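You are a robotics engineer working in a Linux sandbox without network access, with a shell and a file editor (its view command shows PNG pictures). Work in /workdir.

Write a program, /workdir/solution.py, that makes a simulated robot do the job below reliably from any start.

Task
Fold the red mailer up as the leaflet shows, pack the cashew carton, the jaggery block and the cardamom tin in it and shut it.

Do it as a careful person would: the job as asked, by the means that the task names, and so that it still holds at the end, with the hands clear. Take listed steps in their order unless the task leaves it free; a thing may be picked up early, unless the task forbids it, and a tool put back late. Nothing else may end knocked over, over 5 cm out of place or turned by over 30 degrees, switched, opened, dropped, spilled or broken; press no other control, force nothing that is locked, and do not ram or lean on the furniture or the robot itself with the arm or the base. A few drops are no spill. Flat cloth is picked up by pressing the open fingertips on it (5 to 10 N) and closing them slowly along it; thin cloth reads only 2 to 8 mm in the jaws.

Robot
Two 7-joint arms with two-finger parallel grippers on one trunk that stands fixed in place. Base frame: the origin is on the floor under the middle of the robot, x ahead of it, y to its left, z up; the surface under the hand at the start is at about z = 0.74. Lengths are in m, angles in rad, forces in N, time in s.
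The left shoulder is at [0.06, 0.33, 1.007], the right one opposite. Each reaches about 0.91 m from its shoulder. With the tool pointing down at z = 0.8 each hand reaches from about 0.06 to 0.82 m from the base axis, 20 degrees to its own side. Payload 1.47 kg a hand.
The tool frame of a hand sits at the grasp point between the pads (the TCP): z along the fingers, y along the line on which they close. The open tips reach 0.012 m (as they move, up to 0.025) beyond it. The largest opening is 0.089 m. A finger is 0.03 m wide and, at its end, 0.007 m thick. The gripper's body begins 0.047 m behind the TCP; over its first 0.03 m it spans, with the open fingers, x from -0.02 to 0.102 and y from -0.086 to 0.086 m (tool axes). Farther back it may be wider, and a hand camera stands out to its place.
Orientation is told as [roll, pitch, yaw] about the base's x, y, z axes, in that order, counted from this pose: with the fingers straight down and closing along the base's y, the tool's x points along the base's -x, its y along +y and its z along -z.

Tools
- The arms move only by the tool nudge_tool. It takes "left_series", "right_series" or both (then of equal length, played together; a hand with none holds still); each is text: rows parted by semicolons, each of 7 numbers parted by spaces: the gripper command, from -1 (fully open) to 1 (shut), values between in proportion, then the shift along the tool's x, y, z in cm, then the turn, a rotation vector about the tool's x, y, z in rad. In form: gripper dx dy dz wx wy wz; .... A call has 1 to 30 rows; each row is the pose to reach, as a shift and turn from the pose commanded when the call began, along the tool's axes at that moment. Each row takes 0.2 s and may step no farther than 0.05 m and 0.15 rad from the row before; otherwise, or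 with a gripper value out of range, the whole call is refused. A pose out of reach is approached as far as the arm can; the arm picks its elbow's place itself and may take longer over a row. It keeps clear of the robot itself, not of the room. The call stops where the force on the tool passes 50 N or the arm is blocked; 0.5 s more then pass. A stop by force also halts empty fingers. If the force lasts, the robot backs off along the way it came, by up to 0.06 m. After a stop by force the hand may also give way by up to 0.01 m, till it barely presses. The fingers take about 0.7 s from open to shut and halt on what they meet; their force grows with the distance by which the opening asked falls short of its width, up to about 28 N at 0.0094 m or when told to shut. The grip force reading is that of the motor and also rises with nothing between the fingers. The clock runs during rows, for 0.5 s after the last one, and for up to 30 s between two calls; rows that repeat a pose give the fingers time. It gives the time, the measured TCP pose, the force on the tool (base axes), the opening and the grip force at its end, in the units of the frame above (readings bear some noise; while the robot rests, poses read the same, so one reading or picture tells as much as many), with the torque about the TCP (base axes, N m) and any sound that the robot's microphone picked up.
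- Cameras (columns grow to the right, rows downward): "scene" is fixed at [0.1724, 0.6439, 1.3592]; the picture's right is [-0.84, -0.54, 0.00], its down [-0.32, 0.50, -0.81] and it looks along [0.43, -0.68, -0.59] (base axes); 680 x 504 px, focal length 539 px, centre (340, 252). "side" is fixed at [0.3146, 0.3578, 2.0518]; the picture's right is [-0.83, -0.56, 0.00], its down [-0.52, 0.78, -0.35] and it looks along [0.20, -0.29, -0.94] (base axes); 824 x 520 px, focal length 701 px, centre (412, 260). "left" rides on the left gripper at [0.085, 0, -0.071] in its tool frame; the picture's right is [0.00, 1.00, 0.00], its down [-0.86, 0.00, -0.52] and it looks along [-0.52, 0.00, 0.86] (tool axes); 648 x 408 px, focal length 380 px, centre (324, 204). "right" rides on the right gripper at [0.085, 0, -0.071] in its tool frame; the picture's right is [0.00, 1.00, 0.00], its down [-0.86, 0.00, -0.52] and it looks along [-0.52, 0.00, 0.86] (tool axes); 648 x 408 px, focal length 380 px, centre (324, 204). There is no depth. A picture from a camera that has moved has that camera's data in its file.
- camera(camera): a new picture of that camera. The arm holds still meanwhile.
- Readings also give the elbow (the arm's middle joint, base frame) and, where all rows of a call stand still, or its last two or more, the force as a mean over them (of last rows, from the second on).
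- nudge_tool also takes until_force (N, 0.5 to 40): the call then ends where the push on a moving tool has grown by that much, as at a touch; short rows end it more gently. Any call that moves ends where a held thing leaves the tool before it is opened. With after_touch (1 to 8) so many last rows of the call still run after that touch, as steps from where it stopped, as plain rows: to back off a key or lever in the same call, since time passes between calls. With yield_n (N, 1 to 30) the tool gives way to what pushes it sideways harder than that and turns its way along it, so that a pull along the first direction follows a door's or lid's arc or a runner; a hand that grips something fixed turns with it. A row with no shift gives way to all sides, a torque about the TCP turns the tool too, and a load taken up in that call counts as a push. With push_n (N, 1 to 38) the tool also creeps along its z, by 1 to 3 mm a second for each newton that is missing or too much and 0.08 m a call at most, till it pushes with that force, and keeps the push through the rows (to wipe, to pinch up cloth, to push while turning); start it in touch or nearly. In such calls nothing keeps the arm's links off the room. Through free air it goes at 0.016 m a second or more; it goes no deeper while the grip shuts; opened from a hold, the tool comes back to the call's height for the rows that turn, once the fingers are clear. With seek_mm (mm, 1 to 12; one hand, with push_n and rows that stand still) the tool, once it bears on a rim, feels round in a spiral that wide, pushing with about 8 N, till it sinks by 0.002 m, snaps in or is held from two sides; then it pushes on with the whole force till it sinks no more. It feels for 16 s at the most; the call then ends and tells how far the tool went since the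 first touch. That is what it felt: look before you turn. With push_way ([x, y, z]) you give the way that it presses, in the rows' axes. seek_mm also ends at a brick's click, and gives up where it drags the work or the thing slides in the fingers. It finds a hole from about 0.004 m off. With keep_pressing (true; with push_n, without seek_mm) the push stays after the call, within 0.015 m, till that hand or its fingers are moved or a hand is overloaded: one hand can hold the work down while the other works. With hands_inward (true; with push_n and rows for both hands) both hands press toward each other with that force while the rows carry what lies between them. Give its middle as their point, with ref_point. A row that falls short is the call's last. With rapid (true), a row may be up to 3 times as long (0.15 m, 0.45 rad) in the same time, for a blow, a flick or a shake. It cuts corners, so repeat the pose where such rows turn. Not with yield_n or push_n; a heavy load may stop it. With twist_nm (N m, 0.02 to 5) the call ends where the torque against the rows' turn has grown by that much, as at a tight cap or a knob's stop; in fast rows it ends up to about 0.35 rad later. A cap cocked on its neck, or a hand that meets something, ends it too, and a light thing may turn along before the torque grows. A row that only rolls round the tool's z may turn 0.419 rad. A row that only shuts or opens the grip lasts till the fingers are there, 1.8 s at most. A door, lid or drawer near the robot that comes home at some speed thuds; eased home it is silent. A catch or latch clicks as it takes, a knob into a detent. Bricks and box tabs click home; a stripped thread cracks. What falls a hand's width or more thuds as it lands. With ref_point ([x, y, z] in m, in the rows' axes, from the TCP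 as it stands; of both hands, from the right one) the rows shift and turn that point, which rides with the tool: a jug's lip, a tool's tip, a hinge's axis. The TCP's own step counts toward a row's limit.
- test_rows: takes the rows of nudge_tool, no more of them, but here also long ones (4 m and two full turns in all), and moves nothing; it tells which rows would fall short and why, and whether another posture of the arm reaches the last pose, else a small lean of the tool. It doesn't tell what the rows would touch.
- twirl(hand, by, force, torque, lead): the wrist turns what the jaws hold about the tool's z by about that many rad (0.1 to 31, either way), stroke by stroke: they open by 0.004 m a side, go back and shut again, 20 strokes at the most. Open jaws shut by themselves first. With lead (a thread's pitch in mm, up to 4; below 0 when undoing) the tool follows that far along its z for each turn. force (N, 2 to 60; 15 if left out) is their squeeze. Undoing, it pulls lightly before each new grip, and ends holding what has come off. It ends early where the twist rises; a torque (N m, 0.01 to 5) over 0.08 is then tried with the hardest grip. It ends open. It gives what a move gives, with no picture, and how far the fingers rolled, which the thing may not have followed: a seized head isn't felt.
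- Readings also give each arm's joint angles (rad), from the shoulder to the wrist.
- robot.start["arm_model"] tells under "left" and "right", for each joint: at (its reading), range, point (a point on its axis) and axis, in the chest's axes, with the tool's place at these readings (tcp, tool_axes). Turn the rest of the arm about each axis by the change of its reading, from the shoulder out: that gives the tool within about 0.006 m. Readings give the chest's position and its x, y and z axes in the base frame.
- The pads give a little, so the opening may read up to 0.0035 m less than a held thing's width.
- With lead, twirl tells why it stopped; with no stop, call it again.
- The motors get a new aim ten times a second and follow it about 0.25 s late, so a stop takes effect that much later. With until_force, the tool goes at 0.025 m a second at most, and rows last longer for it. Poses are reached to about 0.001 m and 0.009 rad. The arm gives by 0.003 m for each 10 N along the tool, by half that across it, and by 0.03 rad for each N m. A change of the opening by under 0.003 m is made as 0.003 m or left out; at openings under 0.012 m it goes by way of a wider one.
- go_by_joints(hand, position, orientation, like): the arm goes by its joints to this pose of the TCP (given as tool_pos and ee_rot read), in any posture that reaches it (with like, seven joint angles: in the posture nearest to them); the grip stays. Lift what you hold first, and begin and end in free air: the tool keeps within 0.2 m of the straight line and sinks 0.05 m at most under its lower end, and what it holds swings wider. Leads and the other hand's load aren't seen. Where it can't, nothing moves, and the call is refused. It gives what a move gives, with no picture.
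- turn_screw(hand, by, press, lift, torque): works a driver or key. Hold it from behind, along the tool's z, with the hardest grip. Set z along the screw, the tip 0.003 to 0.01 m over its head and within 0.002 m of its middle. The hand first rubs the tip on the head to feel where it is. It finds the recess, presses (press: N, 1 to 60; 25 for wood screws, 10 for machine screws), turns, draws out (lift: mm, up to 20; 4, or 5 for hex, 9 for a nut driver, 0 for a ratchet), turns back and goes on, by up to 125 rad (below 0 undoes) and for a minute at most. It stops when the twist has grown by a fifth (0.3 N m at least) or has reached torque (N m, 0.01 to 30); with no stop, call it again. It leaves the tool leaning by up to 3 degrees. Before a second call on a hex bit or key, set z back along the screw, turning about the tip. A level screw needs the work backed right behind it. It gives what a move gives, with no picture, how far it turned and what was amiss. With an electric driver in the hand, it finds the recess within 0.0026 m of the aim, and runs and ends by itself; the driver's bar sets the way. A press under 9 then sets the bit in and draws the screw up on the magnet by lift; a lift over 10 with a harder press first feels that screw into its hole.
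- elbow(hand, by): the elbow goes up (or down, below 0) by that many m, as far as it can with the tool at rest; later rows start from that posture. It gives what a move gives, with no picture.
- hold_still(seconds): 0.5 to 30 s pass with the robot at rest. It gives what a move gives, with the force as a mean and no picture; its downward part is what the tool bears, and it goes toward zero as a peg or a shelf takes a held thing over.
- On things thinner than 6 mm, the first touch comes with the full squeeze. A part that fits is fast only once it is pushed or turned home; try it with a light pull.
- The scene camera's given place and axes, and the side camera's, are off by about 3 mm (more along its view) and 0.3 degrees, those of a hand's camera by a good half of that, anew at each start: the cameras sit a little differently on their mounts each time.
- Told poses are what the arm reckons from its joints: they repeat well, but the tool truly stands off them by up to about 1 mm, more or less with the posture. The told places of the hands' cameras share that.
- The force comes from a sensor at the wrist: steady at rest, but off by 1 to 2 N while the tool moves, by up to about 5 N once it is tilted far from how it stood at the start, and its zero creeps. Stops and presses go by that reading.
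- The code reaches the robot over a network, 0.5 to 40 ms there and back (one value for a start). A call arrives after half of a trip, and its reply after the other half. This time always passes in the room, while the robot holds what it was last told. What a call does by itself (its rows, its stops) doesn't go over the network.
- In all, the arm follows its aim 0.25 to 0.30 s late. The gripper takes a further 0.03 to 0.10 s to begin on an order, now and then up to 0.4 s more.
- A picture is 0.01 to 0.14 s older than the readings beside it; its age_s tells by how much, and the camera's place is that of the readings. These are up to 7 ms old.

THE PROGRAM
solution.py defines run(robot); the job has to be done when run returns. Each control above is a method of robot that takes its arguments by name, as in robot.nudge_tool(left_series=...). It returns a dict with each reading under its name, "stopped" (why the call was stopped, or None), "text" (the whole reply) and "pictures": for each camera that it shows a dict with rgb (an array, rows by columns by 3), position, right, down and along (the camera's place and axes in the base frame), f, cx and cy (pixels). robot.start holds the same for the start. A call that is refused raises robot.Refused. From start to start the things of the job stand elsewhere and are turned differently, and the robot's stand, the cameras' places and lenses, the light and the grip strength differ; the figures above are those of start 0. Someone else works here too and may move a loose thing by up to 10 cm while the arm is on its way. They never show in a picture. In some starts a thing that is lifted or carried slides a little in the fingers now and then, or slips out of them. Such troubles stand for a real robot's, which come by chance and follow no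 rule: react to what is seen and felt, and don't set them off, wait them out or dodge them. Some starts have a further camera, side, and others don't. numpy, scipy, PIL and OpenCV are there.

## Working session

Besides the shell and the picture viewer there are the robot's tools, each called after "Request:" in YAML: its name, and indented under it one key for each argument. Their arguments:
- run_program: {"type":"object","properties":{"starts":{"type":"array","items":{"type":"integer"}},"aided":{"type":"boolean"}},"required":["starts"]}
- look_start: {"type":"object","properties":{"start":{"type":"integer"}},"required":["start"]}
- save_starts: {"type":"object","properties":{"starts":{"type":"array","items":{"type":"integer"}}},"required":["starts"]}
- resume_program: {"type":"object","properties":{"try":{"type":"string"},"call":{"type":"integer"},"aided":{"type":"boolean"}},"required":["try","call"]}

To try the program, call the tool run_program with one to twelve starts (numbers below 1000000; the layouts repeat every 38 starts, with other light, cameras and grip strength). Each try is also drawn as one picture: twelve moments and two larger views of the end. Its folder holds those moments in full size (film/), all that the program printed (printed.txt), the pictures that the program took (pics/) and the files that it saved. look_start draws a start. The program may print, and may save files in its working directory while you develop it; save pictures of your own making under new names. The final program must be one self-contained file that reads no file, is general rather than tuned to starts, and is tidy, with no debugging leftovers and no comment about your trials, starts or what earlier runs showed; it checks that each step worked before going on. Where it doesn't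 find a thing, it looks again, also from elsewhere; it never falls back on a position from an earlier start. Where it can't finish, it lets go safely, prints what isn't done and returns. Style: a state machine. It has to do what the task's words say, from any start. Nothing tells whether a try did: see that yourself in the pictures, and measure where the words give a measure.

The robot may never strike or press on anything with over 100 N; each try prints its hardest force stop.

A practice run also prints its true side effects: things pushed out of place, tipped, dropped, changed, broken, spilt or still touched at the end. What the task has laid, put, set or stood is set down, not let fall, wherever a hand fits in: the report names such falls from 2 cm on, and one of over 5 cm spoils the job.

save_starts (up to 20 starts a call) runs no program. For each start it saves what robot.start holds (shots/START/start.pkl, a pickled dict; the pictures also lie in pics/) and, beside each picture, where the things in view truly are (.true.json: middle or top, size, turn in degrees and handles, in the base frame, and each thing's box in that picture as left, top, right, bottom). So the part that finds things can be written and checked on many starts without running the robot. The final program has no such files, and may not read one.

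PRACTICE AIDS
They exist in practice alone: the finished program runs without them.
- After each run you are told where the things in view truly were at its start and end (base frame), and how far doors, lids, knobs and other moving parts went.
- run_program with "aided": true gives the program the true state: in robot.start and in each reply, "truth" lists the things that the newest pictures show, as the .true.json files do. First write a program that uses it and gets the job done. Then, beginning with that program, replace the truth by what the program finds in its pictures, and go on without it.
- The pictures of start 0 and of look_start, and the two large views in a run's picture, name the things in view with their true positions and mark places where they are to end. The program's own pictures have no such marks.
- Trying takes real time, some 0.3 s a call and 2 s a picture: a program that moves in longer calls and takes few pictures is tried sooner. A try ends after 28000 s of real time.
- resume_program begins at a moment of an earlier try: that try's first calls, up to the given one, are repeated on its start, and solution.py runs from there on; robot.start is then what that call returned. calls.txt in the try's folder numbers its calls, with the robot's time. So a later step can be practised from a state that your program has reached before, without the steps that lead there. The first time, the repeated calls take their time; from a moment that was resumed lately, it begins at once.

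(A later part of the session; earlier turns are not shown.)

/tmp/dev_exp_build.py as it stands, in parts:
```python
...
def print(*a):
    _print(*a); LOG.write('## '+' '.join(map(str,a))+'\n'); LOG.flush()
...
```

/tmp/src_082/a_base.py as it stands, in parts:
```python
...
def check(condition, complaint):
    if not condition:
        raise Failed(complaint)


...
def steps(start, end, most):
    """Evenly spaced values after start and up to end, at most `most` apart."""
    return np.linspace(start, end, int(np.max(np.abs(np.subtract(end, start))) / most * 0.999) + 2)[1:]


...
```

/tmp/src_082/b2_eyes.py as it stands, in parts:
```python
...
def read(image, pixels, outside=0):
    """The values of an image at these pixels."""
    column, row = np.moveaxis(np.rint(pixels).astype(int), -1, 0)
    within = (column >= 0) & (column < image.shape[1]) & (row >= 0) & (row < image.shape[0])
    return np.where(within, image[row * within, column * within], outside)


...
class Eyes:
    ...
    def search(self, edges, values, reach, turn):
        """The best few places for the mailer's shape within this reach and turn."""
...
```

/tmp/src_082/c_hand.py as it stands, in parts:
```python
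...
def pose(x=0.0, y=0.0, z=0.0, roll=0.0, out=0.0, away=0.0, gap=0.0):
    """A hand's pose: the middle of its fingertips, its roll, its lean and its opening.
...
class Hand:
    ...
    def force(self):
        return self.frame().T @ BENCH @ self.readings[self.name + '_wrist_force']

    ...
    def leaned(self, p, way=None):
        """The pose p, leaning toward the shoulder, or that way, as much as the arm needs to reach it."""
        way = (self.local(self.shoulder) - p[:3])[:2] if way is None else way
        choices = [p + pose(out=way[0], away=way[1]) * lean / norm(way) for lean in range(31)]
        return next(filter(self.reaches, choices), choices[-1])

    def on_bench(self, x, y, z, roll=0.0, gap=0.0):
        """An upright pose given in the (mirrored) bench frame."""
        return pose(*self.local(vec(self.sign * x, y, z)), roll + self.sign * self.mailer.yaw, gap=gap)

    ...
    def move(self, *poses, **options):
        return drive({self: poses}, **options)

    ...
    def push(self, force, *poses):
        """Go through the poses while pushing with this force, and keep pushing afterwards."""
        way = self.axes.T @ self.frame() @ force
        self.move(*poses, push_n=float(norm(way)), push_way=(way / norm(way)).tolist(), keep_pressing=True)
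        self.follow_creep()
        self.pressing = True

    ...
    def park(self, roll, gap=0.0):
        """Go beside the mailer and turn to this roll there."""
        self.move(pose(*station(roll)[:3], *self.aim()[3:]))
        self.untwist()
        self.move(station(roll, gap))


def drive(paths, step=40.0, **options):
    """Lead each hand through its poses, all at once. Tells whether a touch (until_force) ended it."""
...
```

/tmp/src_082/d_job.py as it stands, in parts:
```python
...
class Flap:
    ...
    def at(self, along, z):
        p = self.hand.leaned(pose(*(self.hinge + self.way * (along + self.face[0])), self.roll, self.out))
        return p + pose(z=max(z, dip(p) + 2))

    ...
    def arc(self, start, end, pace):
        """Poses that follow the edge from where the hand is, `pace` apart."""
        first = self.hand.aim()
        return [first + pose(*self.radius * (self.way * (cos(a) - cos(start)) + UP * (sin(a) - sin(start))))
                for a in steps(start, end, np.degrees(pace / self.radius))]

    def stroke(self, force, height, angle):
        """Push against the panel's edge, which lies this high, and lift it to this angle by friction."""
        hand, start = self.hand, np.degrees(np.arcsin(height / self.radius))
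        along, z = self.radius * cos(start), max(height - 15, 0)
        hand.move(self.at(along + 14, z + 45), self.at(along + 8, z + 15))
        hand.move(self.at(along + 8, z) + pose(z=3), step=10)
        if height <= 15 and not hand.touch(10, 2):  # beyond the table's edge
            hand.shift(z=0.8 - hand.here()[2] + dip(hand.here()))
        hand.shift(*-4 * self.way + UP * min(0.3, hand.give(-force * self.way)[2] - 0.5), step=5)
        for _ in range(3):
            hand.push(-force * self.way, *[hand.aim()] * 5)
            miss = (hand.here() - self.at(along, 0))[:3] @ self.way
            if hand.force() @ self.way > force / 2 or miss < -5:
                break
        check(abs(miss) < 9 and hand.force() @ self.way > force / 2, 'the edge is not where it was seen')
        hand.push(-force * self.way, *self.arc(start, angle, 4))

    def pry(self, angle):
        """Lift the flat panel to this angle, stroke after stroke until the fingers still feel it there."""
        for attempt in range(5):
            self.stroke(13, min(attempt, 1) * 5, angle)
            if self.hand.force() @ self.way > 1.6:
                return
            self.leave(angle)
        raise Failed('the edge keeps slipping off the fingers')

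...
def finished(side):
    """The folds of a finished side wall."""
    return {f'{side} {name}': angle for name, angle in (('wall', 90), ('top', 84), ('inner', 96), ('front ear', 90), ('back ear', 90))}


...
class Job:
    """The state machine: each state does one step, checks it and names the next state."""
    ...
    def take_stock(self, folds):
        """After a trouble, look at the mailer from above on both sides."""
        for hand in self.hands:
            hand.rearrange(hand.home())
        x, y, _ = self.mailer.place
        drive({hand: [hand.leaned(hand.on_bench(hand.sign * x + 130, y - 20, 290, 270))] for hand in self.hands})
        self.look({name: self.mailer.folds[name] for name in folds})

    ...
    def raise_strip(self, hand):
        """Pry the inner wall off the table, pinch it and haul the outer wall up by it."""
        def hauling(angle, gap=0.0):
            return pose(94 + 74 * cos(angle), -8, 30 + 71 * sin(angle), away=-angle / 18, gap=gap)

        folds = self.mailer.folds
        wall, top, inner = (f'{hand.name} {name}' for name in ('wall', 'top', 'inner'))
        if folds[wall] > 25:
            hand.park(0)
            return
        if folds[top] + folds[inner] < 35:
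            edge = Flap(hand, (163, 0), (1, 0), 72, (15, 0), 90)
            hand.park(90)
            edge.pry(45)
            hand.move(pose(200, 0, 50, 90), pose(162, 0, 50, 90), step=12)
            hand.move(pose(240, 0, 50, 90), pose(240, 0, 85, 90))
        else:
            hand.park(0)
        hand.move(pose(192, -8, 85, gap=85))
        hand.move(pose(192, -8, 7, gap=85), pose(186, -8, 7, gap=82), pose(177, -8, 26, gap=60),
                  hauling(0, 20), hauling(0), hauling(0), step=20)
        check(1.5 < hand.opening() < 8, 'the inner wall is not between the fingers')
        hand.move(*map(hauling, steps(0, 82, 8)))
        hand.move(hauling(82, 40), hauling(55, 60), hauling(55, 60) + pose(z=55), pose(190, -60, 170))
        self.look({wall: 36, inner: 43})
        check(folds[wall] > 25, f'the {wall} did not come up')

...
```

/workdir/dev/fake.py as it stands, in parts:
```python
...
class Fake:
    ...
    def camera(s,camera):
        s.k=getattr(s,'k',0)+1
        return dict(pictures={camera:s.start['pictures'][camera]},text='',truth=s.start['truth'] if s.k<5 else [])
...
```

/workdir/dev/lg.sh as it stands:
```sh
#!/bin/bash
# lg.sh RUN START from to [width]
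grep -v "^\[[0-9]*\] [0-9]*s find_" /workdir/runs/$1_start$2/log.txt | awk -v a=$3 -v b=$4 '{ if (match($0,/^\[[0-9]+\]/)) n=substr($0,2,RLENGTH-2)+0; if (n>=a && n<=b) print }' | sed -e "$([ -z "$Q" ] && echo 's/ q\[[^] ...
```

```bash
cd /workdir && cat > /tmp/pry2.py <<'EOF'
import glob,re,numpy as np
res={'front':[], 'l':[], 'r':[]}
def F(l): return np.array([float(x) for x in re.search(r'F\[([^\]]*)\]',l)[1].split()])
def P(l): return np.array([float(x) for x in re.search(r' [lr]\[([^\]]*)\]',l)[1].split()])
zero=[]
for f in sorted(glob.glob('runs/0[4-8]*/log.txt')):
    L=[l for l in open(f) if ' F[' in l]
    for i,l in enumerate(L):
        if 'push<stroke' in l and P(l)[2]<8 and 'stroke<pry' in L[i-1]:
            p=P(l)
            if p[1]<-50: res['front'].append((-p[1]-59-66-15,-F(l)[1]))
            else: res[re.search(r' ([lr])\[',l)[1]].append((p[0]-250,F(l)[0]))
        if 'park<' in l: zero.append(np.abs(F(l)).max())
for k,v in res.items():
    v=np.array(v); print(k,len(v),'miss',np.percentile(v[:,0],[0,5,50,95,100]).round(1),'F',np.percentile(v[:,1],[0,5,50,95,100]).round(1))
print('zero',np.percentile(zero,[50,90,99,100]))
EOF
python3 /tmp/pry2.py; grep -n "^WALL\|^STRIP\|^SIDE\|^HALF_DEPTH\|WALL,.*=" src/a_base.py src/b1_model.py
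```

```text
front 114 miss [-6.1 -2.6  1.5  8.2  9.7] F [10.8 12.3 13.6 14.8 16.1]
l 59 miss [-7.8 -7.4 -5.3 -4.2 -3.7] F [ 7.1  7.4  8.5  9.8 10. ]
r 57 miss [-2.  -1.8 -1.1 -0.1  0.4] F [11.7 12.5 13.3 14.3 14.6]
zero [0.5 1.  1.5 3.1]
src/b1_model.py:5:HALF_DEPTH = 59.0  # from the middle of the base to the front and back creases
src/b1_model.py:6:WALL = 68.0  # from a wall's foot to its top
src/b1_model.py:7:SIDE = 90.0  # the middle of a finished side wall
src/b1_model.py:8:STRIP = 93.3  # the foot of an outer side wall
```

```bash
cd /workdir && cat dev/ed.py && cat > /tmp/edit.py <<'EOF'
p='/workdir/src/d_job.py'
s=open(p).read()
def sub(a,b):
    global s
    assert s.count(a)==1,a
    s=s.replace(a,b)
sub('''        """Push against the panel's edge, which lies this high, and lift it to this angle by friction."""
''','''        """Push against the panel's edge, which lies this high, and lift it to this angle by friction.

        Tells whether the fingers still feel the edge at the end.
        """
''')
sub('''        hand.move(self.at(along + 8, z) + pose(z=3), step=10)
''','''        idle = hand.force()
        hand.move(self.at(along + 8, z) + pose(z=3), step=10)
''')
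sub('''            if hand.force() @ self.way > force / 2 or miss < -5:
                break
        check(abs(miss) < 9 and hand.force() @ self.way > force / 2, 'the edge is not where it was seen')
        hand.push(-force * self.way, *self.arc(start, angle, 4))
''','''            met = (hand.force() - idle) @ self.way > force / 2
            if met or miss < -8:
                break
        check(met and abs(miss) < 12, 'the edge is not where it was seen')
        hand.push(-force * self.way, *self.arc(start, angle, 4))
        return (hand.force() - idle) @ self.way > 1.3
''')
sub('''        """Lift the flat panel to this angle, stroke after stroke until the fingers still feel it there."""
        for attempt in range(5):
            self.stroke(13, min(attempt, 1) * 5, angle)
            if self.hand.force() @ self.way > 1.6:
                return
''','''        """Lift the flat panel to this angle, in as many strokes as it takes."""
        for attempt in range(5):
            if self.stroke(13, min(attempt, 1) * 5, angle):
                return
''')
sub('''            hand.park(90)
            edge.pry(45)
''','''            hand.park(90)
            if folds[top] + folds[inner] < 16:
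                edge.pry(45)
            else:
                hand.move(edge.at(80, 60), edge.at(80, 4), *map(edge.behind, steps(14, 50, 6)), step=20)
''')
open(p,'w').write(s)
EOF
python3 /tmp/edit.py && cat > /tmp/e3.py <<'EOF'

_run=Job.run
def _from_truth(self,state):
    spy=self.robot
    for c in ('left','right','scene'): spy.camera(camera=c)
    self.mailer.place=spy.P.copy()
    self.mailer.folds.update({**finished('right'),'front':88,'back':88,'left front ear':86,'left back ear':86})
    self.take_stock(finished('left'))
    return _run(self,'close_left_wall')
Job.run=_from_truth
EOF
python3 dev/mk.py stop=pack n0=234 exp=/tmp/e3.py
```

```text
def sub(f,a,b,n=1):
    f='/workdir/src/'+f if '/' not in f else f
    s=open(f).read(); assert s.count(a)>=1,('missing',a); assert n==0 or s.count(a)==n,(a,s.count(a)); open(f,'w').write(s.replace(a,b))
def between(f,a,z,b):
    f='/workdir/src/'+f if '/' not in f else f
    s=open(f).read(); assert s.count(a)==1,(a,s.count(a)); i=s.index(a); j=s.index(z,i+len(a)); open(f,'w').write(s[:i]+b+s[j:])
1576 lines
```

Request:
resume_program:
  try: "082_start31835"
  call: 234
  aided: true

```text
start 31835: the program ran to its end; ended at 583 s after 50 calls; force stops 0; side effects: none; picture: runs/085_start31835/film.png
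truly, at the start (base frame, m): red mailer middle [0.503, 0.101, 0.741], turned -62.0 degrees; cashew carton middle [0.587, -0.309, 0.758], turned -10.0 degrees; red mailer inside top [0.507, 0.103, 0.743], turned -62.0 degrees; jaggery block middle [0.576, -0.404, 0.758], turned -3.0 degrees; cardamom tin middle [0.599, -0.215, 0.758], turned -7.0 degrees; red mailer front wall middle [0.421, 0.058, 0.741], turned to 0.0 degrees (shut 90.0, open 0.0); red mailer left front ear middle [0.368, 0.161, 0.741], turned to -0.0 degrees (shut 90.0, open 0.0); red mailer left outer wall middle [0.444, 0.214, 0.741], turned to -0.0 degrees (shut 90.0, open 0.0); red mailer left wall top middle [0.426, 0.247, 0.741], turned to 0.0 degrees (shut 90.0, open 0.0); red mailer back wall middle [0.586, 0.144, 0.741], turned to -0.0 degrees (shut 90.0, open 0.0); red mailer left back ear middle [0.53, 0.247, 0.741], turned to 0.0 degrees (shut 90.0, open 0.0); red mailer left inner wall middle [0.409, 0.28, 0.741], turned to 0.0 degrees (shut 90.0, open 0.0); red mailer right front ear middle [0.476, -0.045, 0.741], turned to -0.0 degrees (shut 90.0, open 0.0); red mailer right outer wall middle [0.562, -0.012, 0.741], turned to -0.0 degrees (shut 90.0, open 0.0); red mailer right back ear middle [0.638, 0.041, 0.741], turned to 0.0 degrees (shut 90.0, open 0.0); red mailer right wall top middle [0.58, -0.045, 0.741], turned to 0.0 degrees (shut 90.0, open 0.0)
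truly, at the end (base frame, m): red mailer middle [0.506, 0.083, 0.741], turned -85.0 degrees; cashew carton middle [0.587, -0.309, 0.758], turned -10.0 degrees; red mailer inside top [0.51, 0.083, 0.743], turned -85.0 degrees; jaggery block middle [0.576, -0.404, 0.758], turned -3.0 degrees; cardamom tin middle [0.599, -0.215, 0.758], turned -7.0 degrees; red mailer left lid wing middle [0.558, 0.195, 0.867], turned to 0.2 degrees (shut 90.0, open 0.0); red mailer right lid wing middle [0.576, -0.019, 0.867], turned to -0.1 degrees (shut 90.0, open 0.0); red mailer tuck flap middle [0.57, 0.088, 0.955], turned to -0.2 degrees (shut 90.0, open 0.0); red mailer left wall top middle [0.498, 0.173, 0.81], turned to 85.4 degrees (shut 90.0, open 0.0); red mailer right wall top middle [0.513, -0.007, 0.81], turned to 82.9 degrees (shut 90.0, open 0.0); red mailer lid middle [0.567, 0.088, 0.867], turned to -1.1 degrees (shut 90.0, open 0.0); red mailer left front ear middle [0.466, 0.17, 0.774], turned to 89.5 degrees (shut 90.0, open 0.0); red mailer right front ear middle [0.481, -0.01, 0.774], turned to 89.5 degrees (shut 90.0, open 0.0); red mailer left inner wall middle [0.498, 0.169, 0.777], turned to 93.9 degrees (shut 90.0, open 0.0); red mailer right inner wall middle [0.513, -0.003, 0.777], turned to 96.5 degrees (shut 90.0, open 0.0); red mailer left outer wall middle [0.498, 0.176, 0.776], turned to 89.6 degrees (shut 90.0, open 0.0)
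truly, parts that move: red mailer front wall turns from 90 (shut) to 0 (open) degrees: 0 at the start, 0 to 90.9 on the way, 90.8 at the end; red mailer left front ear turns from 90 (shut) to 0 (open) degrees: -0 at the start, -0 to 90.2 on the way, 89.5 at the end; red mailer left outer wall turns from 90 (shut) to 0 (open) degrees: -0 at the start, -0 to 90.5 on the way, 89.6 at the end; red mailer left wall top turns from 90 (shut) to 0 (open) degrees: 0 at the start, -2.8 to 86.5 on the way, 85.4 at the end; red mailer back wall turns from 90 (shut) to 0 (open) degrees: -0 at the start, -0 to 89.2 on the way, 89.2 at the end; red mailer left back ear turns from 90 (shut) to 0 (open) degrees: 0 at the start, 0 to 90.2 on the way, 89.5 at the end; red mailer left inner wall turns from 90 (shut) to 0 (open) degrees: 0 at the start, 0 to 140.4 on the way, 93.9 at the end; red mailer right front ear turns from 90 (shut) to 0 (open) degrees: -0 at the start, -0 to 90 on the way, 89.5 at the end
The mailer is folded, packed and shut.
end lfe=90 lbe=90 lO=90 lT=85 lI=94 lW=0 rfe=90 rO=89 rT=83 rI=96 rW=-0 B=90 F=91 L=-1 K=-0 rbe=90
```

```bash
cd /workdir && dev/lg.sh 085 31835 234 330 200 | grep -v views | head -60
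```

```text
[235] 485s _from_truth left m[-82 506 4] lfe=88 lbe=84 lI=18 rfe=90 rO=90 rT=84 rI=95 B=89 F=91
[236] 485s _from_truth right m[-82 506 4]
[237] 485s _from_truth scene m[-82 506 4]
[238] 488s rearrange<take_stock l[217.3 -110.3 270.1][176 0 0] F[-0.5 -0.2 -0.2] w20.1
[239] 492s rearrange<take_stock r[362. -153.3 269.8][184 0 0] F[0.9 0.6 -0.6] w29.6
[240] 495s take_stock<_from_truth l[130.9 -10.3 289.7][266 0 0] F[-0.7 -0.3 0.] w0.0 r[126.7 -30.1 290.1][274 0 0] F[0.7 0.7 -0.6] w0.0
  look240 s206 at[-81 506 4] d[0.6 0.1 0.1] F92 B90 L-2 lO5/0 lT5/1 lI4/18 lfe86 lbe82 e[0.6 0.1 0.1]
## >> close_left_wall [243] 495s
[244] 503s park<close_left_wall l[225.1 -40. 149.9][265 0 0] F[-0.8 -0.4 0.2] w0.0
[245] 506s park<close_left_wall l[224.9 -39.4 150.2][180 0 0] F[-0.8 -0.5 0.2] w0.0
[246] 507s park<hold_right_wall r[224.8 -39.8 150.5][274 0 0] F[0.8 0.3 -0.4] w0.0 m[-1 0 0]
[247] 512s park<hold_right_wall r[224.8 -39.7 150.5][130 0 0] F[0.7 0.3 -0.6] w21.1 m[-1 0 0]
[248] 516s park<hold_right_wall r[224.2 -39.6 150.4][0 0 0] F[0.5 0.6 -0.5] w40.1 m[-1 0 0]
[249] 517s hold_right_wall<close_left_wall r[90.1 -7.2 99.4][0 0 -5] F[1.4 0.5 -0.5] w40.1
[250] 520s pinch<hold_right_wall r[89.7 -8.3 36.8][0 0 -5] F[1.1 0.3 -0.5] w9.5 m[-2 0 0]
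[251] 521s park<raise_strip l[225.1 -39.4 150.2][180 0 0] F[-0.5 -0.2 0.] w0.0 m[-2 0 0]
[252] 524s park<raise_strip l[225.3 -39.4 150.2][90 0 0] F[-0.9 -0.3 -0.2] w0.0 m[-2 0 0]
[253] 525s stroke<pry l[258.3 0.9 14.8][90 0 0] F[-0.7 -0.3 -0.1] w0.0 m[-2 0 1]
[254] 526s stroke<pry l[258.3 1. 6.1][90 0 0] F[-0.7 -0.2 -0.2] w0.0 m[-2 0 0]
[255] 527s touch<stroke l[258.2 0.9 0.][90 0 0] F[-0.4 -0.4 0.4] w0.0 TOUCH m[-2 0 0]
[256] 528s stroke<pry l[254.4 1.5 0.][90 0 0] F[-0.7 -0.2 0.1] w0.0 m[-2 0 0]
[257] 530s push<stroke l[241.1 2.1 1.1][91 0 0] F[9.9 -0.4 3.3] w0.0 m[5 0 0]
[258] 533s push<stroke l[187.1 1.1 50.3][90 0 0] F[1.4 -0.8 0.4] w0.0 m[-1 0 0] lO=12 lT=14 lI=61
[259] 535s raise_strip<close_left_wall l[162.8 -0.8 50.5][90 0 0] F[2.4 -0.5 0.2] w0.0 m[0 -1 1] lO=15 lI=96
[260] 537s raise_strip<close_left_wall l[239.1 -0.1 84.8][90 0 0] F[-0.7 -0.6 -0.2] w0.0 m[-2 0 1] lO=1 lT=1 lI=46
[261] 540s raise_strip<close_left_wall l[190.9 -8.3 84.8][0 0 0] F[-0.4 -0.3 -0.1] w85.3 m[-2 0 0]
[262] 543s raise_strip<close_left_wall l[168.4 -7.8 30.6][0 0 0] F[2. 0.4 0.3] w3.1 m[-1 0 0] lO=4 lT=7 lI=79
[263] 546s raise_strip<close_left_wall l[103.7 -8.2 100.2][0 0 -4] F[1.2 1.2 0.2] w3.1 m[-1 0 0] tilt1 lbe=89 lO=83 lT=-3 lI=10
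[264] 548s raise_strip<close_left_wall l[189.1 -60.9 170.3][0 0 0] F[-0.9 -0.6 0.3] w0.0 m[-2 0 1] lI=41
  look264 s140 at[-83 506 5] d[-2. 0.3 0.4] F89 B90 L-1 lO37 lI43 e[-0.5 0.7 -0.2]
[268] 557s roll_wall<close_left_wall l[79. 13.3 65.2][0 0 -20] F[-0.1 -0.3 1.4] w60.9 m[1 -1 0] lO=90 lT=12 lI=100
[269] 560s roll_wall<close_left_wall l[77.2 13.2 19.5][0 0 -20] F[-2.1 -1. 1.6] w38.8 m[0 -1 0] lI=140
[270] 562s roll_wall<close_left_wall l[77.9 13.7 18.5][0 -1 -20] F[-1.8 -2.3 9.4] w33.3 m[0 -1 0] lT=15
[271] 563s roll_wall<close_left_wall l[82.8 13.9 18.2][0 0 -20] F[-2.3 -1.4 5.8] w23.5 m[0 -1 0] lT=32 lI=132
[272] 564s roll_wall<close_left_wall l[87.9 14.1 17.4][0 0 -20] F[-2.9 -0.6 5.3] w12.9 m[0 -1 0] lT=51 lI=125
[273] 566s roll_wall<close_left_wall l[89.4 14.1 16.6][0 0 -20] F[0. -3.7 8.7] w9.2 lT=58 lI=122
[274] 568s press<press_tabs l[89.2 14.2 15.8][0 0 -20] F[0.1 0.9 19.9] w9.2 m[1 -1 0] lT=62 lI=118
[275] 569s press<press_tabs l[89.3 14. 13.8][0 0 -20] F[-0.8 0.9 26.9] w9.5 !!heard: click, click m[1 -1 0] lT=80 lI=100
[276] 570s press<press_tabs l[88.4 13.1 12.6][0 0 -19] F[-0.9 2.6 20.4] w13.3 m[1 -1 0] lT=86 lI=94
[277] 575s wait<press_tabs m[0 -1 0]
[278] 576s roll_wall<close_left_wall l[89.8 13.5 17.4][0 0 -20] F[-0.3 -0.8 -0.1] w13.3
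[279] 579s roll_wall<close_left_wall l[90.1 -6.9 102.4][0 0 -20] F[-0.5 -0.6 0.] w36.0
[280] 581s release<close_left_wall r[91.9 -15.6 106.3][0 0 -5] F[0.7 0.3 -0.7] w29.6
[281] 583s close_left_wall<_from_truth l[100.1 -70.6 199.8][0 0 -8] F[-0.3 -0.8 0.] w0.0 r[100.2 -70. 200.7][0 0 -8] F[0.5 0.2 -0.6] w0.0
  look281 s176 at[-82 506 5] d[ 1.2 -0.4 0.5] F89 B90 L-1 lO87 e[0.8 0. 0.4]
## >> pack [284] 583s
## The mailer is folded, packed and shut.
## end lfe=90 lbe=90 lO=90 lT=85 lI=94 lW=0 rfe=90 rO=89 rT=83 rI=96 rW=-0 B=90 F=91 L=-1 K=-0 rbe=90
```

```bash
cd /workdir && python3 - <<'EOF'
import sys; sys.path.insert(0,'dev')
from ed import *
sub('d_job.py','''        drive({hand: [hand.leaned(hand.on_bench(hand.sign * x + 130, y - 20, 290, 270))] for hand in self.hands})
''','''        aside = {hand: 195 if f'{hand.name} inner' in folds else 130 for hand in self.hands}
        drive({hand: [hand.leaned(hand.on_bench(hand.sign * x + aside[hand], y - 20, 290, 270))] for hand in self.hands})
''')
EOF
python3 dev/mk.py stop=pack n0=297 exp=/tmp/e3.py
```

```text
1577 lines
```

Request:
resume_program:
  try: "082_start31835"
  call: 297
  aided: true

```text
start 31835: the program ran to its end; ended at 699 s after 45 calls; force stops 0; side effects: none; picture: runs/086_start31835/film.png
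truly, at the start (base frame, m): red mailer middle [0.503, 0.101, 0.741], turned -62.0 degrees; cashew carton middle [0.587, -0.309, 0.758], turned -10.0 degrees; red mailer inside top [0.507, 0.103, 0.743], turned -62.0 degrees; jaggery block middle [0.576, -0.404, 0.758], turned -3.0 degrees; cardamom tin middle [0.599, -0.215, 0.758], turned -7.0 degrees; red mailer front wall middle [0.421, 0.058, 0.741], turned to 0.0 degrees (shut 90.0, open 0.0); red mailer left front ear middle [0.368, 0.161, 0.741], turned to -0.0 degrees (shut 90.0, open 0.0); red mailer left outer wall middle [0.444, 0.214, 0.741], turned to -0.0 degrees (shut 90.0, open 0.0); red mailer left wall top middle [0.426, 0.247, 0.741], turned to 0.0 degrees (shut 90.0, open 0.0); red mailer back wall middle [0.586, 0.144, 0.741], turned to -0.0 degrees (shut 90.0, open 0.0); red mailer left back ear middle [0.53, 0.247, 0.741], turned to 0.0 degrees (shut 90.0, open 0.0); red mailer left inner wall middle [0.409, 0.28, 0.741], turned to 0.0 degrees (shut 90.0, open 0.0); red mailer right front ear middle [0.476, -0.045, 0.741], turned to -0.0 degrees (shut 90.0, open 0.0); red mailer right outer wall middle [0.562, -0.012, 0.741], turned to -0.0 degrees (shut 90.0, open 0.0); red mailer right back ear middle [0.638, 0.041, 0.741], turned to 0.0 degrees (shut 90.0, open 0.0); red mailer right wall top middle [0.58, -0.045, 0.741], turned to 0.0 degrees (shut 90.0, open 0.0)
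truly, at the end (base frame, m): red mailer middle [0.503, 0.086, 0.741], turned -85.0 degrees; cashew carton middle [0.587, -0.309, 0.758], turned -10.0 degrees; red mailer inside top [0.507, 0.086, 0.743], turned -85.0 degrees; jaggery block middle [0.576, -0.404, 0.758], turned -3.0 degrees; cardamom tin middle [0.599, -0.215, 0.758], turned -7.0 degrees; red mailer left lid wing middle [0.554, 0.199, 0.867], turned to 0.2 degrees (shut 90.0, open 0.0); red mailer right lid wing middle [0.575, -0.015, 0.867], turned to -0.1 degrees (shut 90.0, open 0.0); red mailer left wall top middle [0.495, 0.176, 0.81], turned to 86.9 degrees (shut 90.0, open 0.0); red mailer tuck flap middle [0.567, 0.092, 0.955], turned to -0.2 degrees (shut 90.0, open 0.0); red mailer right wall top middle [0.512, -0.004, 0.81], turned to 80.4 degrees (shut 90.0, open 0.0); red mailer lid middle [0.565, 0.092, 0.867], turned to -1.1 degrees (shut 90.0, open 0.0); red mailer left front ear middle [0.463, 0.173, 0.774], turned to 89.5 degrees (shut 90.0, open 0.0); red mailer right front ear middle [0.48, -0.007, 0.774], turned to 89.5 degrees (shut 90.0, open 0.0); red mailer left inner wall middle [0.495, 0.172, 0.776], turned to 92.5 degrees (shut 90.0, open 0.0); red mailer right inner wall middle [0.511, 0.0, 0.777], turned to 98.9 degrees (shut 90.0, open 0.0); red mailer left outer wall middle [0.494, 0.179, 0.776], turned to 89.6 degrees (shut 90.0, open 0.0)
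truly, parts that move: red mailer front wall turns from 90 (shut) to 0 (open) degrees: 0 at the start, 0 to 90.9 on the way, 90.7 at the end; red mailer left front ear turns from 90 (shut) to 0 (open) degrees: -0 at the start, -0 to 90.2 on the way, 89.5 at the end; red mailer left outer wall turns from 90 (shut) to 0 (open) degrees: -0 at the start, -0 to 90.5 on the way, 89.6 at the end; red mailer left wall top turns from 90 (shut) to 0 (open) degrees: 0 at the start, -2.9 to 88 on the way, 86.9 at the end; red mailer back wall turns from 90 (shut) to 0 (open) degrees: -0 at the start, -0 to 89.2 on the way, 89.2 at the end; red mailer left back ear turns from 90 (shut) to 0 (open) degrees: 0 at the start, 0 to 90.2 on the way, 89.5 at the end; red mailer left inner wall turns from 90 (shut) to 0 (open) degrees: 0 at the start, 0 to 140.7 on the way, 92.5 at the end; red mailer right front ear turns from 90 (shut) to 0 (open) degrees: -0 at the start, -0 to 90 on the way, 89.5 at the end
The mailer is folded, packed and shut.
end lfe=90 lbe=90 lO=90 lT=87 lI=92 lW=0 rfe=90 rO=90 rT=80 rI=99 rW=-0 B=89 F=91 K=-0 L=-1 rbe=90
```

```bash
cd /workdir && dev/lg.sh 086 31835 297 400 170 | grep -v "views\|park<\|press" | head -50
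```

```text
[298] 608s _from_truth left m[-84 504 5] lfe=88 lbe=84 lI=29 rfe=90 rO=90 rT=82 rI=98 B=88 F=91
[299] 608s _from_truth right m[-84 504 5]
[300] 608s _from_truth scene m[-84 504 5]
[301] 611s rearrange<take_stock l[217.2 -105.2 270.6][175 0 0] F[-0.3 -0.4 -0.1] w20.1
[302] 615s rearrange<take_stock r[361.1 -158. 270.2][185 0 0] F[0.7 -0.1 -0.4] w29.6
[303] 618s take_stock<_from_truth l[195.6 -1.9 289.][265 0 0] F[-0.4 -0.6 0.1] w0.0 r[126.6 -32.5 288.9][275 0 0] F[0.8 0.4 -0.5] w0.0
  look303 s209 at[-84 504 5] d[ 0. 0. -0.2] F92 B90 L-2 lO1 lT15/1 lI15/29 lfe85 lbe82 e[-0. 0.4 -0.5]
## >> close_left_wall [306] 618s
[312] 639s hold_right_wall<close_left_wall r[90.2 -8.5 98.4][0 0 -5] F[0.7 0.4 -0.7] w40.1
[313] 642s pinch<hold_right_wall r[88.6 -8.9 36.7][0 0 -5] F[0.8 0.4 -0.3] w9.5 m[-2 -1 1]
[316] 649s raise_strip<close_left_wall l[224.2 -0.5 39.][90 0 0] F[0.6 -1. -0.2] w0.0 m[-2 -1 0] lO=3 lT=6 lI=46
[317] 651s raise_strip<close_left_wall l[161.6 -0.9 49.5][90 0 0] F[1.8 -0.3 0.2] w0.0 m[-1 -1 0] lO=13 lT=12 lI=102
[318] 653s raise_strip<close_left_wall l[238.1 0.3 84.2][90 0 0] F[-0.4 -0.4 0.1] w0.0 m[-2 -1 1] lO=1 lT=1 lI=49
[319] 656s raise_strip<close_left_wall l[191.5 -8.3 85.][0 0 0] F[-0.5 -0.4 0.] w85.3 m[-2 -1 1]
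[320] 659s raise_strip<close_left_wall l[168.9 -8. 29.5][1 0 0] F[1.8 -0. 0.5] w3.1 m[-1 -1 1] lO=4 lT=6 lI=80
[321] 662s raise_strip<close_left_wall l[104.4 -8.6 100.1][0 0 -4] F[1.3 1.6 -0.1] w3.1 m[-2 -1 1] tilt1 lbe=89 lO=83 lT=-3 lI=10
[322] 664s raise_strip<close_left_wall l[189.1 -60.1 169.3][0 0 0] F[-0.7 -0.3 0.1] w0.0 m[-2 -1 1] lO=37 lT=1 lI=41
  look322 s137 at[-86 503 6] d[-2.6 -0.8 0.7] F90 B90 L-1 lO39 lI43 e[-0.5 0.4 0.1]
[326] 674s roll_wall<close_left_wall l[79.8 14.5 62.3][0 0 -20] F[-0.2 -0.8 1.5] w59.8 m[1 0 -1] lO=88 lT=11 lI=105
[327] 676s roll_wall<close_left_wall l[78.3 14. 19.5][0 0 -20] F[-1.8 -1.9 3.9] w39.1 lO=90 lI=141
[328] 678s roll_wall<close_left_wall l[78.5 14. 18.][0 -1 -20] F[-2. -1.4 9.4] w32.3 lT=17 lI=138
[329] 679s roll_wall<close_left_wall l[83.2 14.4 17.5][1 -1 -20] F[-1.3 -2.8 9.] w22.8 lT=34 lI=132
[330] 680s roll_wall<close_left_wall l[88.6 14.5 16.6][0 -1 -20] F[-2.6 -0.2 7.4] w12.2 lT=51 lI=125
[331] 681s roll_wall<close_left_wall l[89.9 14.5 16.5][0 -1 -20] F[-1.8 -0.9 7.9] w9.2 lT=57 lI=122
[336] 693s roll_wall<close_left_wall l[90.3 14.3 17.3][0 0 -20] F[-0.6 -0.8 -0.4] w13.3
[337] 695s roll_wall<close_left_wall l[90.6 -6.2 102.8][0 0 -20] F[-0.1 -0.9 0.] w36.0
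[338] 697s release<close_left_wall r[92.4 -16.1 106.3][0 0 -5] F[1.3 0.2 -0.8] w29.6
[339] 699s close_left_wall<_from_truth l[100.9 -69.5 199.1][0 0 -8] F[-0.7 -0.6 0.] w0.0 r[100.6 -70.2 200.5][0 0 -8] F[1. 0.2 -0.3] w0.0
  look339 s179 at[-85 504 6] d[1.2 0.1 0.1] F89 B90 L-1 lO87 e[0.8 0.5 0.3]
## >> pack [342] 699s
## The mailer is folded, packed and shut.
## end lfe=90 lbe=90 lO=90 lT=87 lI=92 lW=0 rfe=90 rO=90 rT=80 rI=99 rW=-0 B=89 F=91 K=-0 L=-1 rbe=90
```

```bash
cd /workdir && python3 dev/mk.py final && cp solution.py /tmp/final_087.py && rm -rf /tmp/src_087 && cp -r src /tmp/src_087 && grep -h "^## end" runs/077_*/log.txt | grep -o "[lr][TI]=[0-9]*" | paste - - - - ; sed -n '/def is_placed/,$p' src/d_job.py
```

```text
1577 lines
lT=87	lI=93	rT=84	rI=95
lT=83	lI=96	rI=96	rT=84
lT=89	rT=84	rI=96	lI=91
lT=87	lI=92	rT=79	rI=100
lT=88	rT=83	rI=97	lI=92
lT=86	rT=77	rI=102	lI=93
lT=88	rT=85	rI=95	lI=92
lT=88	lI=92	rT=83	rI=96
    def is_placed(self, name):
        """Whether it lies where it leaves room for the other goods and for the lid's flaps."""
        good, place, slack = GOODS[name], self.in_mailer(name), vec(9, 9, 10) + self.corrections[name] * vec(2, 2, 15)
        if place is None:
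            return False
        tuck_room = HALF_DEPTH + place[1] - good.size[0] / 2
        return np.all(np.abs(place - (*good.spot, 0)) < slack) and tuck_room > 23 - slack[1]

    def has_room(self, p, name):
        """Whether the right hand gets to p, clear of the mailer, its upright lid and all other goods."""
        points = hand_points(p)
        blocks = [(vec(0, 0, 0), 0, (190, 122, 142)), (vec(0, 80, 165), 0, (284, 60, 180))]
        blocks += [(self.right.local(place[:3]), place[3] - self.mailer.yaw, GOODS[other].size)
                   for other, place in self.goods.items() if other != name]
        return self.right.reaches(p) and points[-16:, 2].min() > 25 and not any(
            np.all(np.abs((points - middle) @ turned(z=yaw)) < vec(*size) / 2 + 4, axis=1).any() for middle, yaw, size in blocks)

    def grasp_for(self, name):
        """The best grip on one of the goods; if possible, the one in which it goes into the mailer."""
        good, place = GOODS[name], self.goods[name]
        if self.in_mailer(name) is not None:
            x, y, turn = self.in_mailer(name)
            roll = -turn if turn < 38 else good.symmetry - turn
            return Grasp(pose(x, y, place[2] + 5, roll, -x / 4, -12 - max(y, 0) / 3, good.size[1] + 12), good.size[1], good.lean)
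        grasps = [Grasp(leaning(self.right.local(place[:3]), roll, lean, min(width + 26, FULL_GAP)), width, lean)
                  for lean in (good.lean, *sorted(range(-40, 41, 4), key=abs))
                  for width, turn in ((good.size[1], 90), (good.size[0], 0))
                  for roll in self.rolls(self.mailer.yaw - place[3] + turn, good.symmetry)]
        for grasp in grasps:
            if all(self.has_room(drawn_back(grasp.pose, distance), name) for distance in (0, 45)):
                return grasp
        raise Failed(f'the {name} is out of reach')

    def rolls(self, roll, symmetry):
        """All rolls of the right hand that are as good as this one for a thing of this symmetry."""
        return np.arange((roll + 8) % symmetry - 8, 300 + self.mailer.yaw, symmetry)

    def travel(self, p, name):
        """Take the right hand to p, on its errand for one of the goods, by the least crowded of a few ways."""
        def crowding(way):
            return sum(not self.has_room(row, name) for row in hand.rows(way, 15))

        hand, start = self.right, self.right.aim()
        beside = [station(roll, hand.gap) + pose(40) for roll in (start[3], p[3])]
        ways = [[p], [pose(*start[:3], *p[3:]), p], [pose(*p[:3], *start[3:]), p], [*beside, p]]
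        hand.move(*min(ways, key=crowding), step=35)

    def locate(self, name):
        """Find one of the goods: from above where it was, else from higher up and elsewhere. Returns how far it had moved."""
        hand, before = self.right, self.goods[name]
        x, y, z = hand.local(before[:3])
        close = INSIDE_VIEW if x < SIDE else drawn_back(hand.leaned(pose(max(x, 190), y, z, 0, 0, -8, FULL_GAP)), 115)
        for view in (close, pose(max(x, 225), y - 40, 270, gap=FULL_GAP), INSIDE_VIEW, pose(170, -90, 250, gap=FULL_GAP)):
            self.travel(hand.leaned(view), name)
            place = self.eyes.find_good(name, before, self.eyes.views(['right'] if view is close else CAMERAS))
            if place is not None:
                self.goods[name] = place
                return norm((place - before)[:2])
        raise Failed(f'the {name} is not to be seen')

    def pick(self, name):
        """Take one of the goods, with a last look on the way down. Returns the grasp, or None if it has been moved."""
        hand, grasp = self.right, self.grasp_for(name)
        p, before = grasp.pose, self.goods[name]
        self.travel(drawn_back(p, 95), name)
        if self.in_mailer(name) is None:
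            hand.move(drawn_back(p, 45), step=25)
            place = self.eyes.find_good(name, before, self.eyes.views(['right']))
            if place is None or norm((place - before)[:2]) > 10:
                hand.move(drawn_back(p, 95))
                return None
            p = p + pose(*hand.local(place[:3]) - hand.local(before[:3]))
        hand.move(drawn_back(p, 45), drawn_back(p, 22), step=20)
        check(not hand.move(p, step=5, until_force=6) or hand.here()[2] < p[2] + 6, f'the fingers do not get round the {name}')
        p[2] = hand.aim()[2]
        hand.move(opened(p, grasp.width + 6), step=5)
        hand.move(*[opened(p, grasp.width - 5)] * 2)
        check(-3.5 < hand.opening() - grasp.width < 7, f'the {name} is not between the fingers')
        hand.loaded = True
        hand.shift(z=34, step=15)
        return grasp

    def set_down(self, name, p, slide=0):
        hand = self.right
        check(hand.holds_load(), f'the {name} slipped out')
        self.goods[name] = vec(*placed(p[:2], self.mailer.place), p[2], self.mailer.yaw + 90)
        hand.move(p + pose(z=26), step=15)
        hand.move(p - pose(z=12), step=4, until_force=3)
        hand.loaded = False
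        p = hand.here() + pose(0, slide, 1)
        hand.move(p, step=4)
        p = opened(p, hand.opening() + 9)
        hand.move(p, p)
        hand.move(drawn_back(p, 100), step=20)

    def pack(self):
        """One step for the next of the goods: bring it nearer, put it in its place, or find it there."""
        name = next((name for name in GOODS if name not in self.packed), None)
        if name is None:
            return 'slide_away'
        if norm(self.left.aim() - PACKING_VIEW) > 40 or self.right.is_twisted():
            self.right.park(0, FULL_GAP)
            self.left.park(270)
            self.left.move(PACKING_VIEW)
        for _ in range(3):
            if self.locate(name) < 20:
                break
        if self.in_mailer(name) is not None:
            if self.look() > 5:
                return 'pack'
            if self.is_placed(name):
                self.packed.append(name)
                return 'pack'
            self.corrections[name] += 1
            if abs(self.right.local(self.goods[name][:3])[0]) > 49:
                self.draw_off_wall(name)
                return 'pack'
        if grasp := self.pick(name):
            if (grasp.width, grasp.lean) == (GOODS[name].size[1], GOODS[name].lean):
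                self.put_in(name)
            else:
                self.bring_nearer(name, grasp)
        return 'pack'

    def put_in(self, name):
        hand, good = self.right, GOODS[name]
        x, y = good.spot[0], good.spot[1] - good.slide

        def held(*point, out=0.0):
            return pose(*point, 0, out, -good.lean, hand.gap)

        if self.in_mailer(name) is None:
            self.travel(held(200, -20, 52), name)
            self.look()
            check(hand.holds_load(), f'the {name} slipped out')
            hand.move(held(180, -12, 102), held(x * 0.7, min(y, -5), 102, out=-x / 4), step=35)
        self.set_down(name, held(x, y, CARD + good.size[2] / 2 + 3, out=-x / 4), good.slide)

    def bring_nearer(self, name, grasp):
        """Set what the hand holds on the table beside the mailer, turned so that it can be taken in the right grip."""
        hand, good, start = self.right, GOODS[name], self.right.aim()
        rolls = sorted(self.rolls(90 * (grasp.width != good.size[1]), good.symmetry), key=lambda roll: abs(roll - start[3]))
        for goal in [leaning((182, y, good.size[2] / 2), roll, grasp.lean, hand.gap) for y in (-20, -80) for roll in rolls]:
            if self.has_room(opened(goal, grasp.width + 26), name):
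                self.travel(pose(*goal[:2], start[2], *goal[3:]), name)
                self.set_down(name, goal)
                hand.park(0, FULL_GAP)
                return
        raise Failed(f'no free place for the {name}')

    def draw_off_wall(self, name):
        """Press the fingertips on one of the goods in the mailer and draw it inward, so that a finger fits beside it."""
        hand, height = self.right, GOODS[name].size[2]
        x, y, _ = hand.local(self.goods[name][:3])
        start = leaning((np.clip(x, -53, 53), y + 12, height + 20), 0, 12 + max(y, 0) / 3, 16)
        self.travel(drawn_back(start, 70), name)
        if not hand.move(start, step=5, until_force=4):
            hand.touch(20, 4)
        check(hand.here()[2] - dip(start) < 2 * height + 8, f'the fingers do not get to the {name}')
        start = hand.here() + pose(*hand.give(-9 * UP))
        hand.move(start, start + pose(-0.7 * x, -0.5 * y), step=3)
        hand.move(drawn_back(hand.aim(), 90), step=20)

    def slide_away(self):
        """Make room in front of the mailer for the wrists, which will come forward with the lid."""
        x, _, yaw = self.mailer.place
        self.hold_right_wall(20)
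        self.right.carry(self.clear_path(BOX_PLAN, BOX_PLAN, 565, yaw, x))
        self.right.release()
        return 'fold_wings'

    def fold_wings(self):
        """Both hands fold the wings in and bring the lid down until they are between the side walls."""
        def both(*poses):
            drive(dict.fromkeys(self.hands, poses))

        folds = self.mailer.folds
        for hand in self.hands:
            hand.park(90, 60)
        both(holding_wing(0, 0, 60) + pose(50, -12, 30))
        self.look()
        starts = {hand: vec(folds[hand.name + ' wing'], folds['back'] + folds['lid'] - 90) for hand in self.hands}
        grips = {hand: holding_wing(*start, 60 - start[0] / 3) for hand, start in starts.items()}
        drive({hand: [drawn_back(p, 35), p, *[opened(p, 0)] * 3] for hand, p in grips.items()}, step=20)
        check(all(1.5 < hand.opening() < 6 for hand in self.hands), 'a wing is not between the fingers')
        drive({hand: [holding_wing(*angles) for angles in np.linspace(start, (97, max(start[1], 0)), 16)[1:]]
               for hand, start in starts.items()})
        both(*[holding_wing(97, tilt) for tilt in steps(max(starts[self.left][1], 0), 35, 5)])
        check(all(norm(hand.force()) < 12 for hand in self.hands), 'a wing is caught on its wall')
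        folds.update({'lid': 35, 'left wing': 88, 'right wing': 88})
        self.left.pinching = True
        self.leave_wing(self.right)
        return 'crease_tuck'

    def leave_wing(self, hand):
        p = holding_wing(92, self.mailer.folds['lid'], 20)
        hand.pinching = False
        hand.move(p, p, drawn_back(p, 34), drawn_back(p, 34) + pose(65, 0, 20), pose(190, -30, 170, 180, 0, -5))

    def crease_tuck(self):
        hand, folds = self.right, self.mailer.folds
        if min(folds['left wing'], folds['right wing']) < 75:
            return 'fold_wings'
        start = folds['lid'], folds['tuck']
        hand.park(180)
        hand.move(drawn_back(holding_tuck(*start, 50), 70))
        hand.move(holding_tuck(*start, 50), *[holding_tuck(*start)] * 3, step=25)
        check(1.5 < hand.opening() < 6, 'the tuck flap is not between the fingers')
        if self.left.pinching:
            self.leave_wing(self.left)
        self.back_up_mailer()
        hand.move(*[holding_tuck(*angles) for angles in [*steps(start, (55, 30), 5), *steps((55, 30), (52, 98), 7)]])
        hand.wait(4)
        hand.move(*[holding_tuck(*angles) for angles in steps((52, 98), (38 if start[0] < 50 else 24, 58), 6)])
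        check(hand.opening() > 1.5, 'the tuck flap slipped out of the fingers')
        hand.release(60)
        hand.move(pose(110, -25, 205, 130, 45, 0, 55))
        self.look({'lid': 36, 'tuck': 55})
        check(self.tuck_is_ready(), 'the lid and its tuck flap do not stay as they were bent')
        return 'tuck_in'

    def tuck_is_ready(self):
        return self.mailer.folds['lid'] < 55 and self.mailer.folds['lid'] + self.mailer.folds['tuck'] > 70

    def back_up_mailer(self):
        """Set the left fingers behind the back wall, so that the mailer cannot slide away."""
        stop = pose(0, HALF_DEPTH + 15.5, 45, 180, 42, 20)
        if norm(self.left.aim() - stop) > 40:
            self.left.park(180)
            self.left.move(pose(165, 0, 140, 180), pose(150, 110, 100, 180, 30, 20), stop + pose(0, 25))
        self.left.move(stop, step=6)

    def tuck_is_in(self):
        return self.mailer.folds['lid'] > 55 and self.mailer.folds['tuck'] > 78

    def tuck_in(self):
        """One finger bends the tuck flap in behind the front wall while the other brings the lid down."""
        hand = self.right
        stages = [(33, 30, 50, 0), (39, 70, 48, 0), (44, 95, 42, 6), (50, 112, 38, 12), (60, 117, 33, 12), (72, 110, 18, 6)]
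        if not self.tuck_is_ready():
            return 'shut_lid' if self.tuck_is_in() else 'crease_tuck'
        self.back_up_mailer()
        hand.move(astride_tuck(*stages[0]) + pose(z=10))
        hand.settle()
        hand.move(*[astride_tuck(*stage) for a, b in zip(stages, stages[1:]) for stage in np.linspace(a, b, 5)[1:]])
        hand.move(over_lid(-36, 86, 0, 64), step=5)
        hand.shift(z=100, step=20)
        self.left.move(self.left.aim() + pose(40, 30, 50), pose(170, 40, 170, 200, 20))
        self.look_at_lid(76, 102)
        check(self.tuck_is_in(), 'the tuck flap has not gone in')
        return 'shut_lid'

    def look_at_lid(self, tilt, fold):
        """From both sides and between the open fingers, where a raised lid shows against the table."""
        drive({hand: [opened(SIDE_VIEW, FULL_GAP)] for hand in self.hands})
        return self.look({'lid': tilt, 'tuck': fold})

    def shut_lid(self):
        """Press the lid home near its front edge; it has to feel and to look level with the walls."""
        hand = self.right
        if not self.tuck_is_in():
            return 'tuck_in'
        hand.move(hand.leaned(pose(0, -32, 135, 270, 25)))
        hand.touch(73, 20)
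        lowest = hand.here()[2] - dip(hand.here())
        hand.shift(z=60)
        moved = self.look_at_lid(90, 89)
        check(lowest < WALL + 5 and moved < 20 and self.mailer.folds['lid'] > 84, 'the lid is not down')
        return 'done'


def run(robot):
    Job(robot).run()
```

```bash
cd /workdir && for d in runs/077_start*; do echo "== $d"; awk '/>> close_right_wall/{f=1} f' $d/log.txt | grep "rT=\|rI=" | sed -E 's/^(\[[0-9]+\]) [0-9]+s ([a-z_<]+) .*(r[TI]=[0-9]+).*(r[TI]=[0-9]+).*/\1\2 \3 \4/; t; s/^(\[[0-9]+\]) [0-9]+s ([a-z_<]+) .*(r[TI]=[0-9]+).*/\1\2 \3/' | tail -7 | cut -c1-60 | tr '\n' ';'; echo; done; cat dev/tabs.py | head -20; grep -n "inner\|'top'\| top" src/b1_model.py
```

```text
== runs/077_start10268
[186]roll_wall<close_right_wall rT=50 rI=126;[187]roll_wall<close_right_wall rT=57 rI=122;[188]press<press_tabs rT=60;[189]press<press_tabs rI=118;[190]press<press_tabs rT=70 rI=110;[192]press<press_tabs rT=87 rI=94;## end F=89 lfe=90 lbe=90 lO=90 lT=87 lI=93 rfe=90 rO=90 rT=;
== runs/077_start12322
[185]roll_wall<close_right_wall rI=126 rT=49;[186]roll_wall<close_right_wall rI=122 rT=57;[187]press<press_tabs rI=120 rT=60;[188]press<press_tabs rI=113 rT=67;[190]press<press_tabs rI=94 rT=86;[355]both<fold_wings rT=84;## end F=89 B=91 lfe=90 lbe=90 lO=90 lT=83 lI=96 rfe=90 rO=9;
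== runs/077_start13349
[186]roll_wall<close_right_wall rT=55 rI=122;[187]roll_wall<close_right_wall rT=58;[188]press<press_tabs rI=119;[189]press<press_tabs rT=70 rI=110;[190]press<press_tabs rT=86 rI=94;[356]release<slide_away rT=84;## end F=89 B=91 lfe=90 lO=90 lT=89 rfe=90 rO=90 rT=84 rI=96;
== runs/077_start25
[185]roll_wall<close_right_wall rT=55 rI=122;[186]roll_wall<close_right_wall rT=58;[187]press<press_tabs rI=119;[188]press<press_tabs rT=80 rI=100;[190]wait<press_tabs rT=84 rI=97;[241]release<close_left_wall rT=80 rI=99;## end F=89 B=91 lfe=90 lbe=90 lO=90 lT=87 lI=92 rfe=90 rT=7;
== runs/077_start28
[187]roll_wall<close_right_wall rT=57 rI=123;[188]press<press_tabs rT=60 rI=119;[189]press<press_tabs rT=67 rI=112;[190]press<press_tabs rT=70 rI=109;[191]press<press_tabs rT=86 rI=94;[342]release<slide_away rT=83;## end F=90 B=91 lfe=90 lO=90 lT=88 rfe=90 rbe=90 rO=90 rT=8;
== runs/077_start321
[194]roll_wall<close_right_wall rT=55 rI=123;[195]roll_wall<close_right_wall rT=58;[196]press<press_tabs rI=119;[197]press<press_tabs rT=80 rI=100;[350]release<slide_away rT=77;[363]both<fold_wings rI=102;## end F=89 B=91 lfe=90 lO=90 lT=86 rfe=90 rbe=90 rO=90 rT=7;
== runs/077_start5133
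[239]roll_wall<close_right_wall rT=58 rI=122;[240]press<press_tabs rT=60 rI=120;[241]press<press_tabs rT=66 rI=114;[242]press<press_tabs rT=70 rI=110;[244]press<press_tabs rT=89 rI=92;[403]pinch<hold_right_wall rT=86 rI=94;## end F=90 B=91 lfe=90 lO=90 lT=88 rfe=90 rbe=90 rO=90 rT=8;
== runs/077_start6160
[193]roll_wall<close_right_wall rT=58;[194]press<press_tabs rI=120;[195]press<press_tabs rT=61;[196]press<press_tabs rT=69 rI=111;[198]press<press_tabs rT=86 rI=95;[376]crease_tuck rT=83;## end F=89 B=91 lfe=90 lbe=90 lO=90 lT=88 lI=92 rfe=90 rO=9;
import sys,re,glob
for f in sorted(sum((glob.glob(f'/workdir/runs/{a}*/log.txt') for a in sys.argv[1:]),[])):
    t=open(f).read(); o=f.split('/')[-2]
    for h in 'rl':
        L=re.findall(rf'press_tabs<\S+ {h}\[.*',t); o+=f' {h}:{len(L)}'+str([i+1 for i,l in enumerate(L) if 'click' in l])
        k=t.find(L[-1]) if L else len(t)
        o+=' '+','.join(f'{a[:9]}{b}' for a,b in re.findall(rf'(?m)^(?:\[\d+\] \d+s )?(\w+).* {h}T=(\d+)',t[k:]))
    print(o)
6:WALL = 68.0  # from a wall's foot to its top
37:                ('top', f'{side} wall', 161.3, both_ends([(161.3, 57), (168.1, 57)])),
38:                ('inner', f'{side} top', 168.1, both_ends([(168.1, 56), (235, 54)]))):
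```

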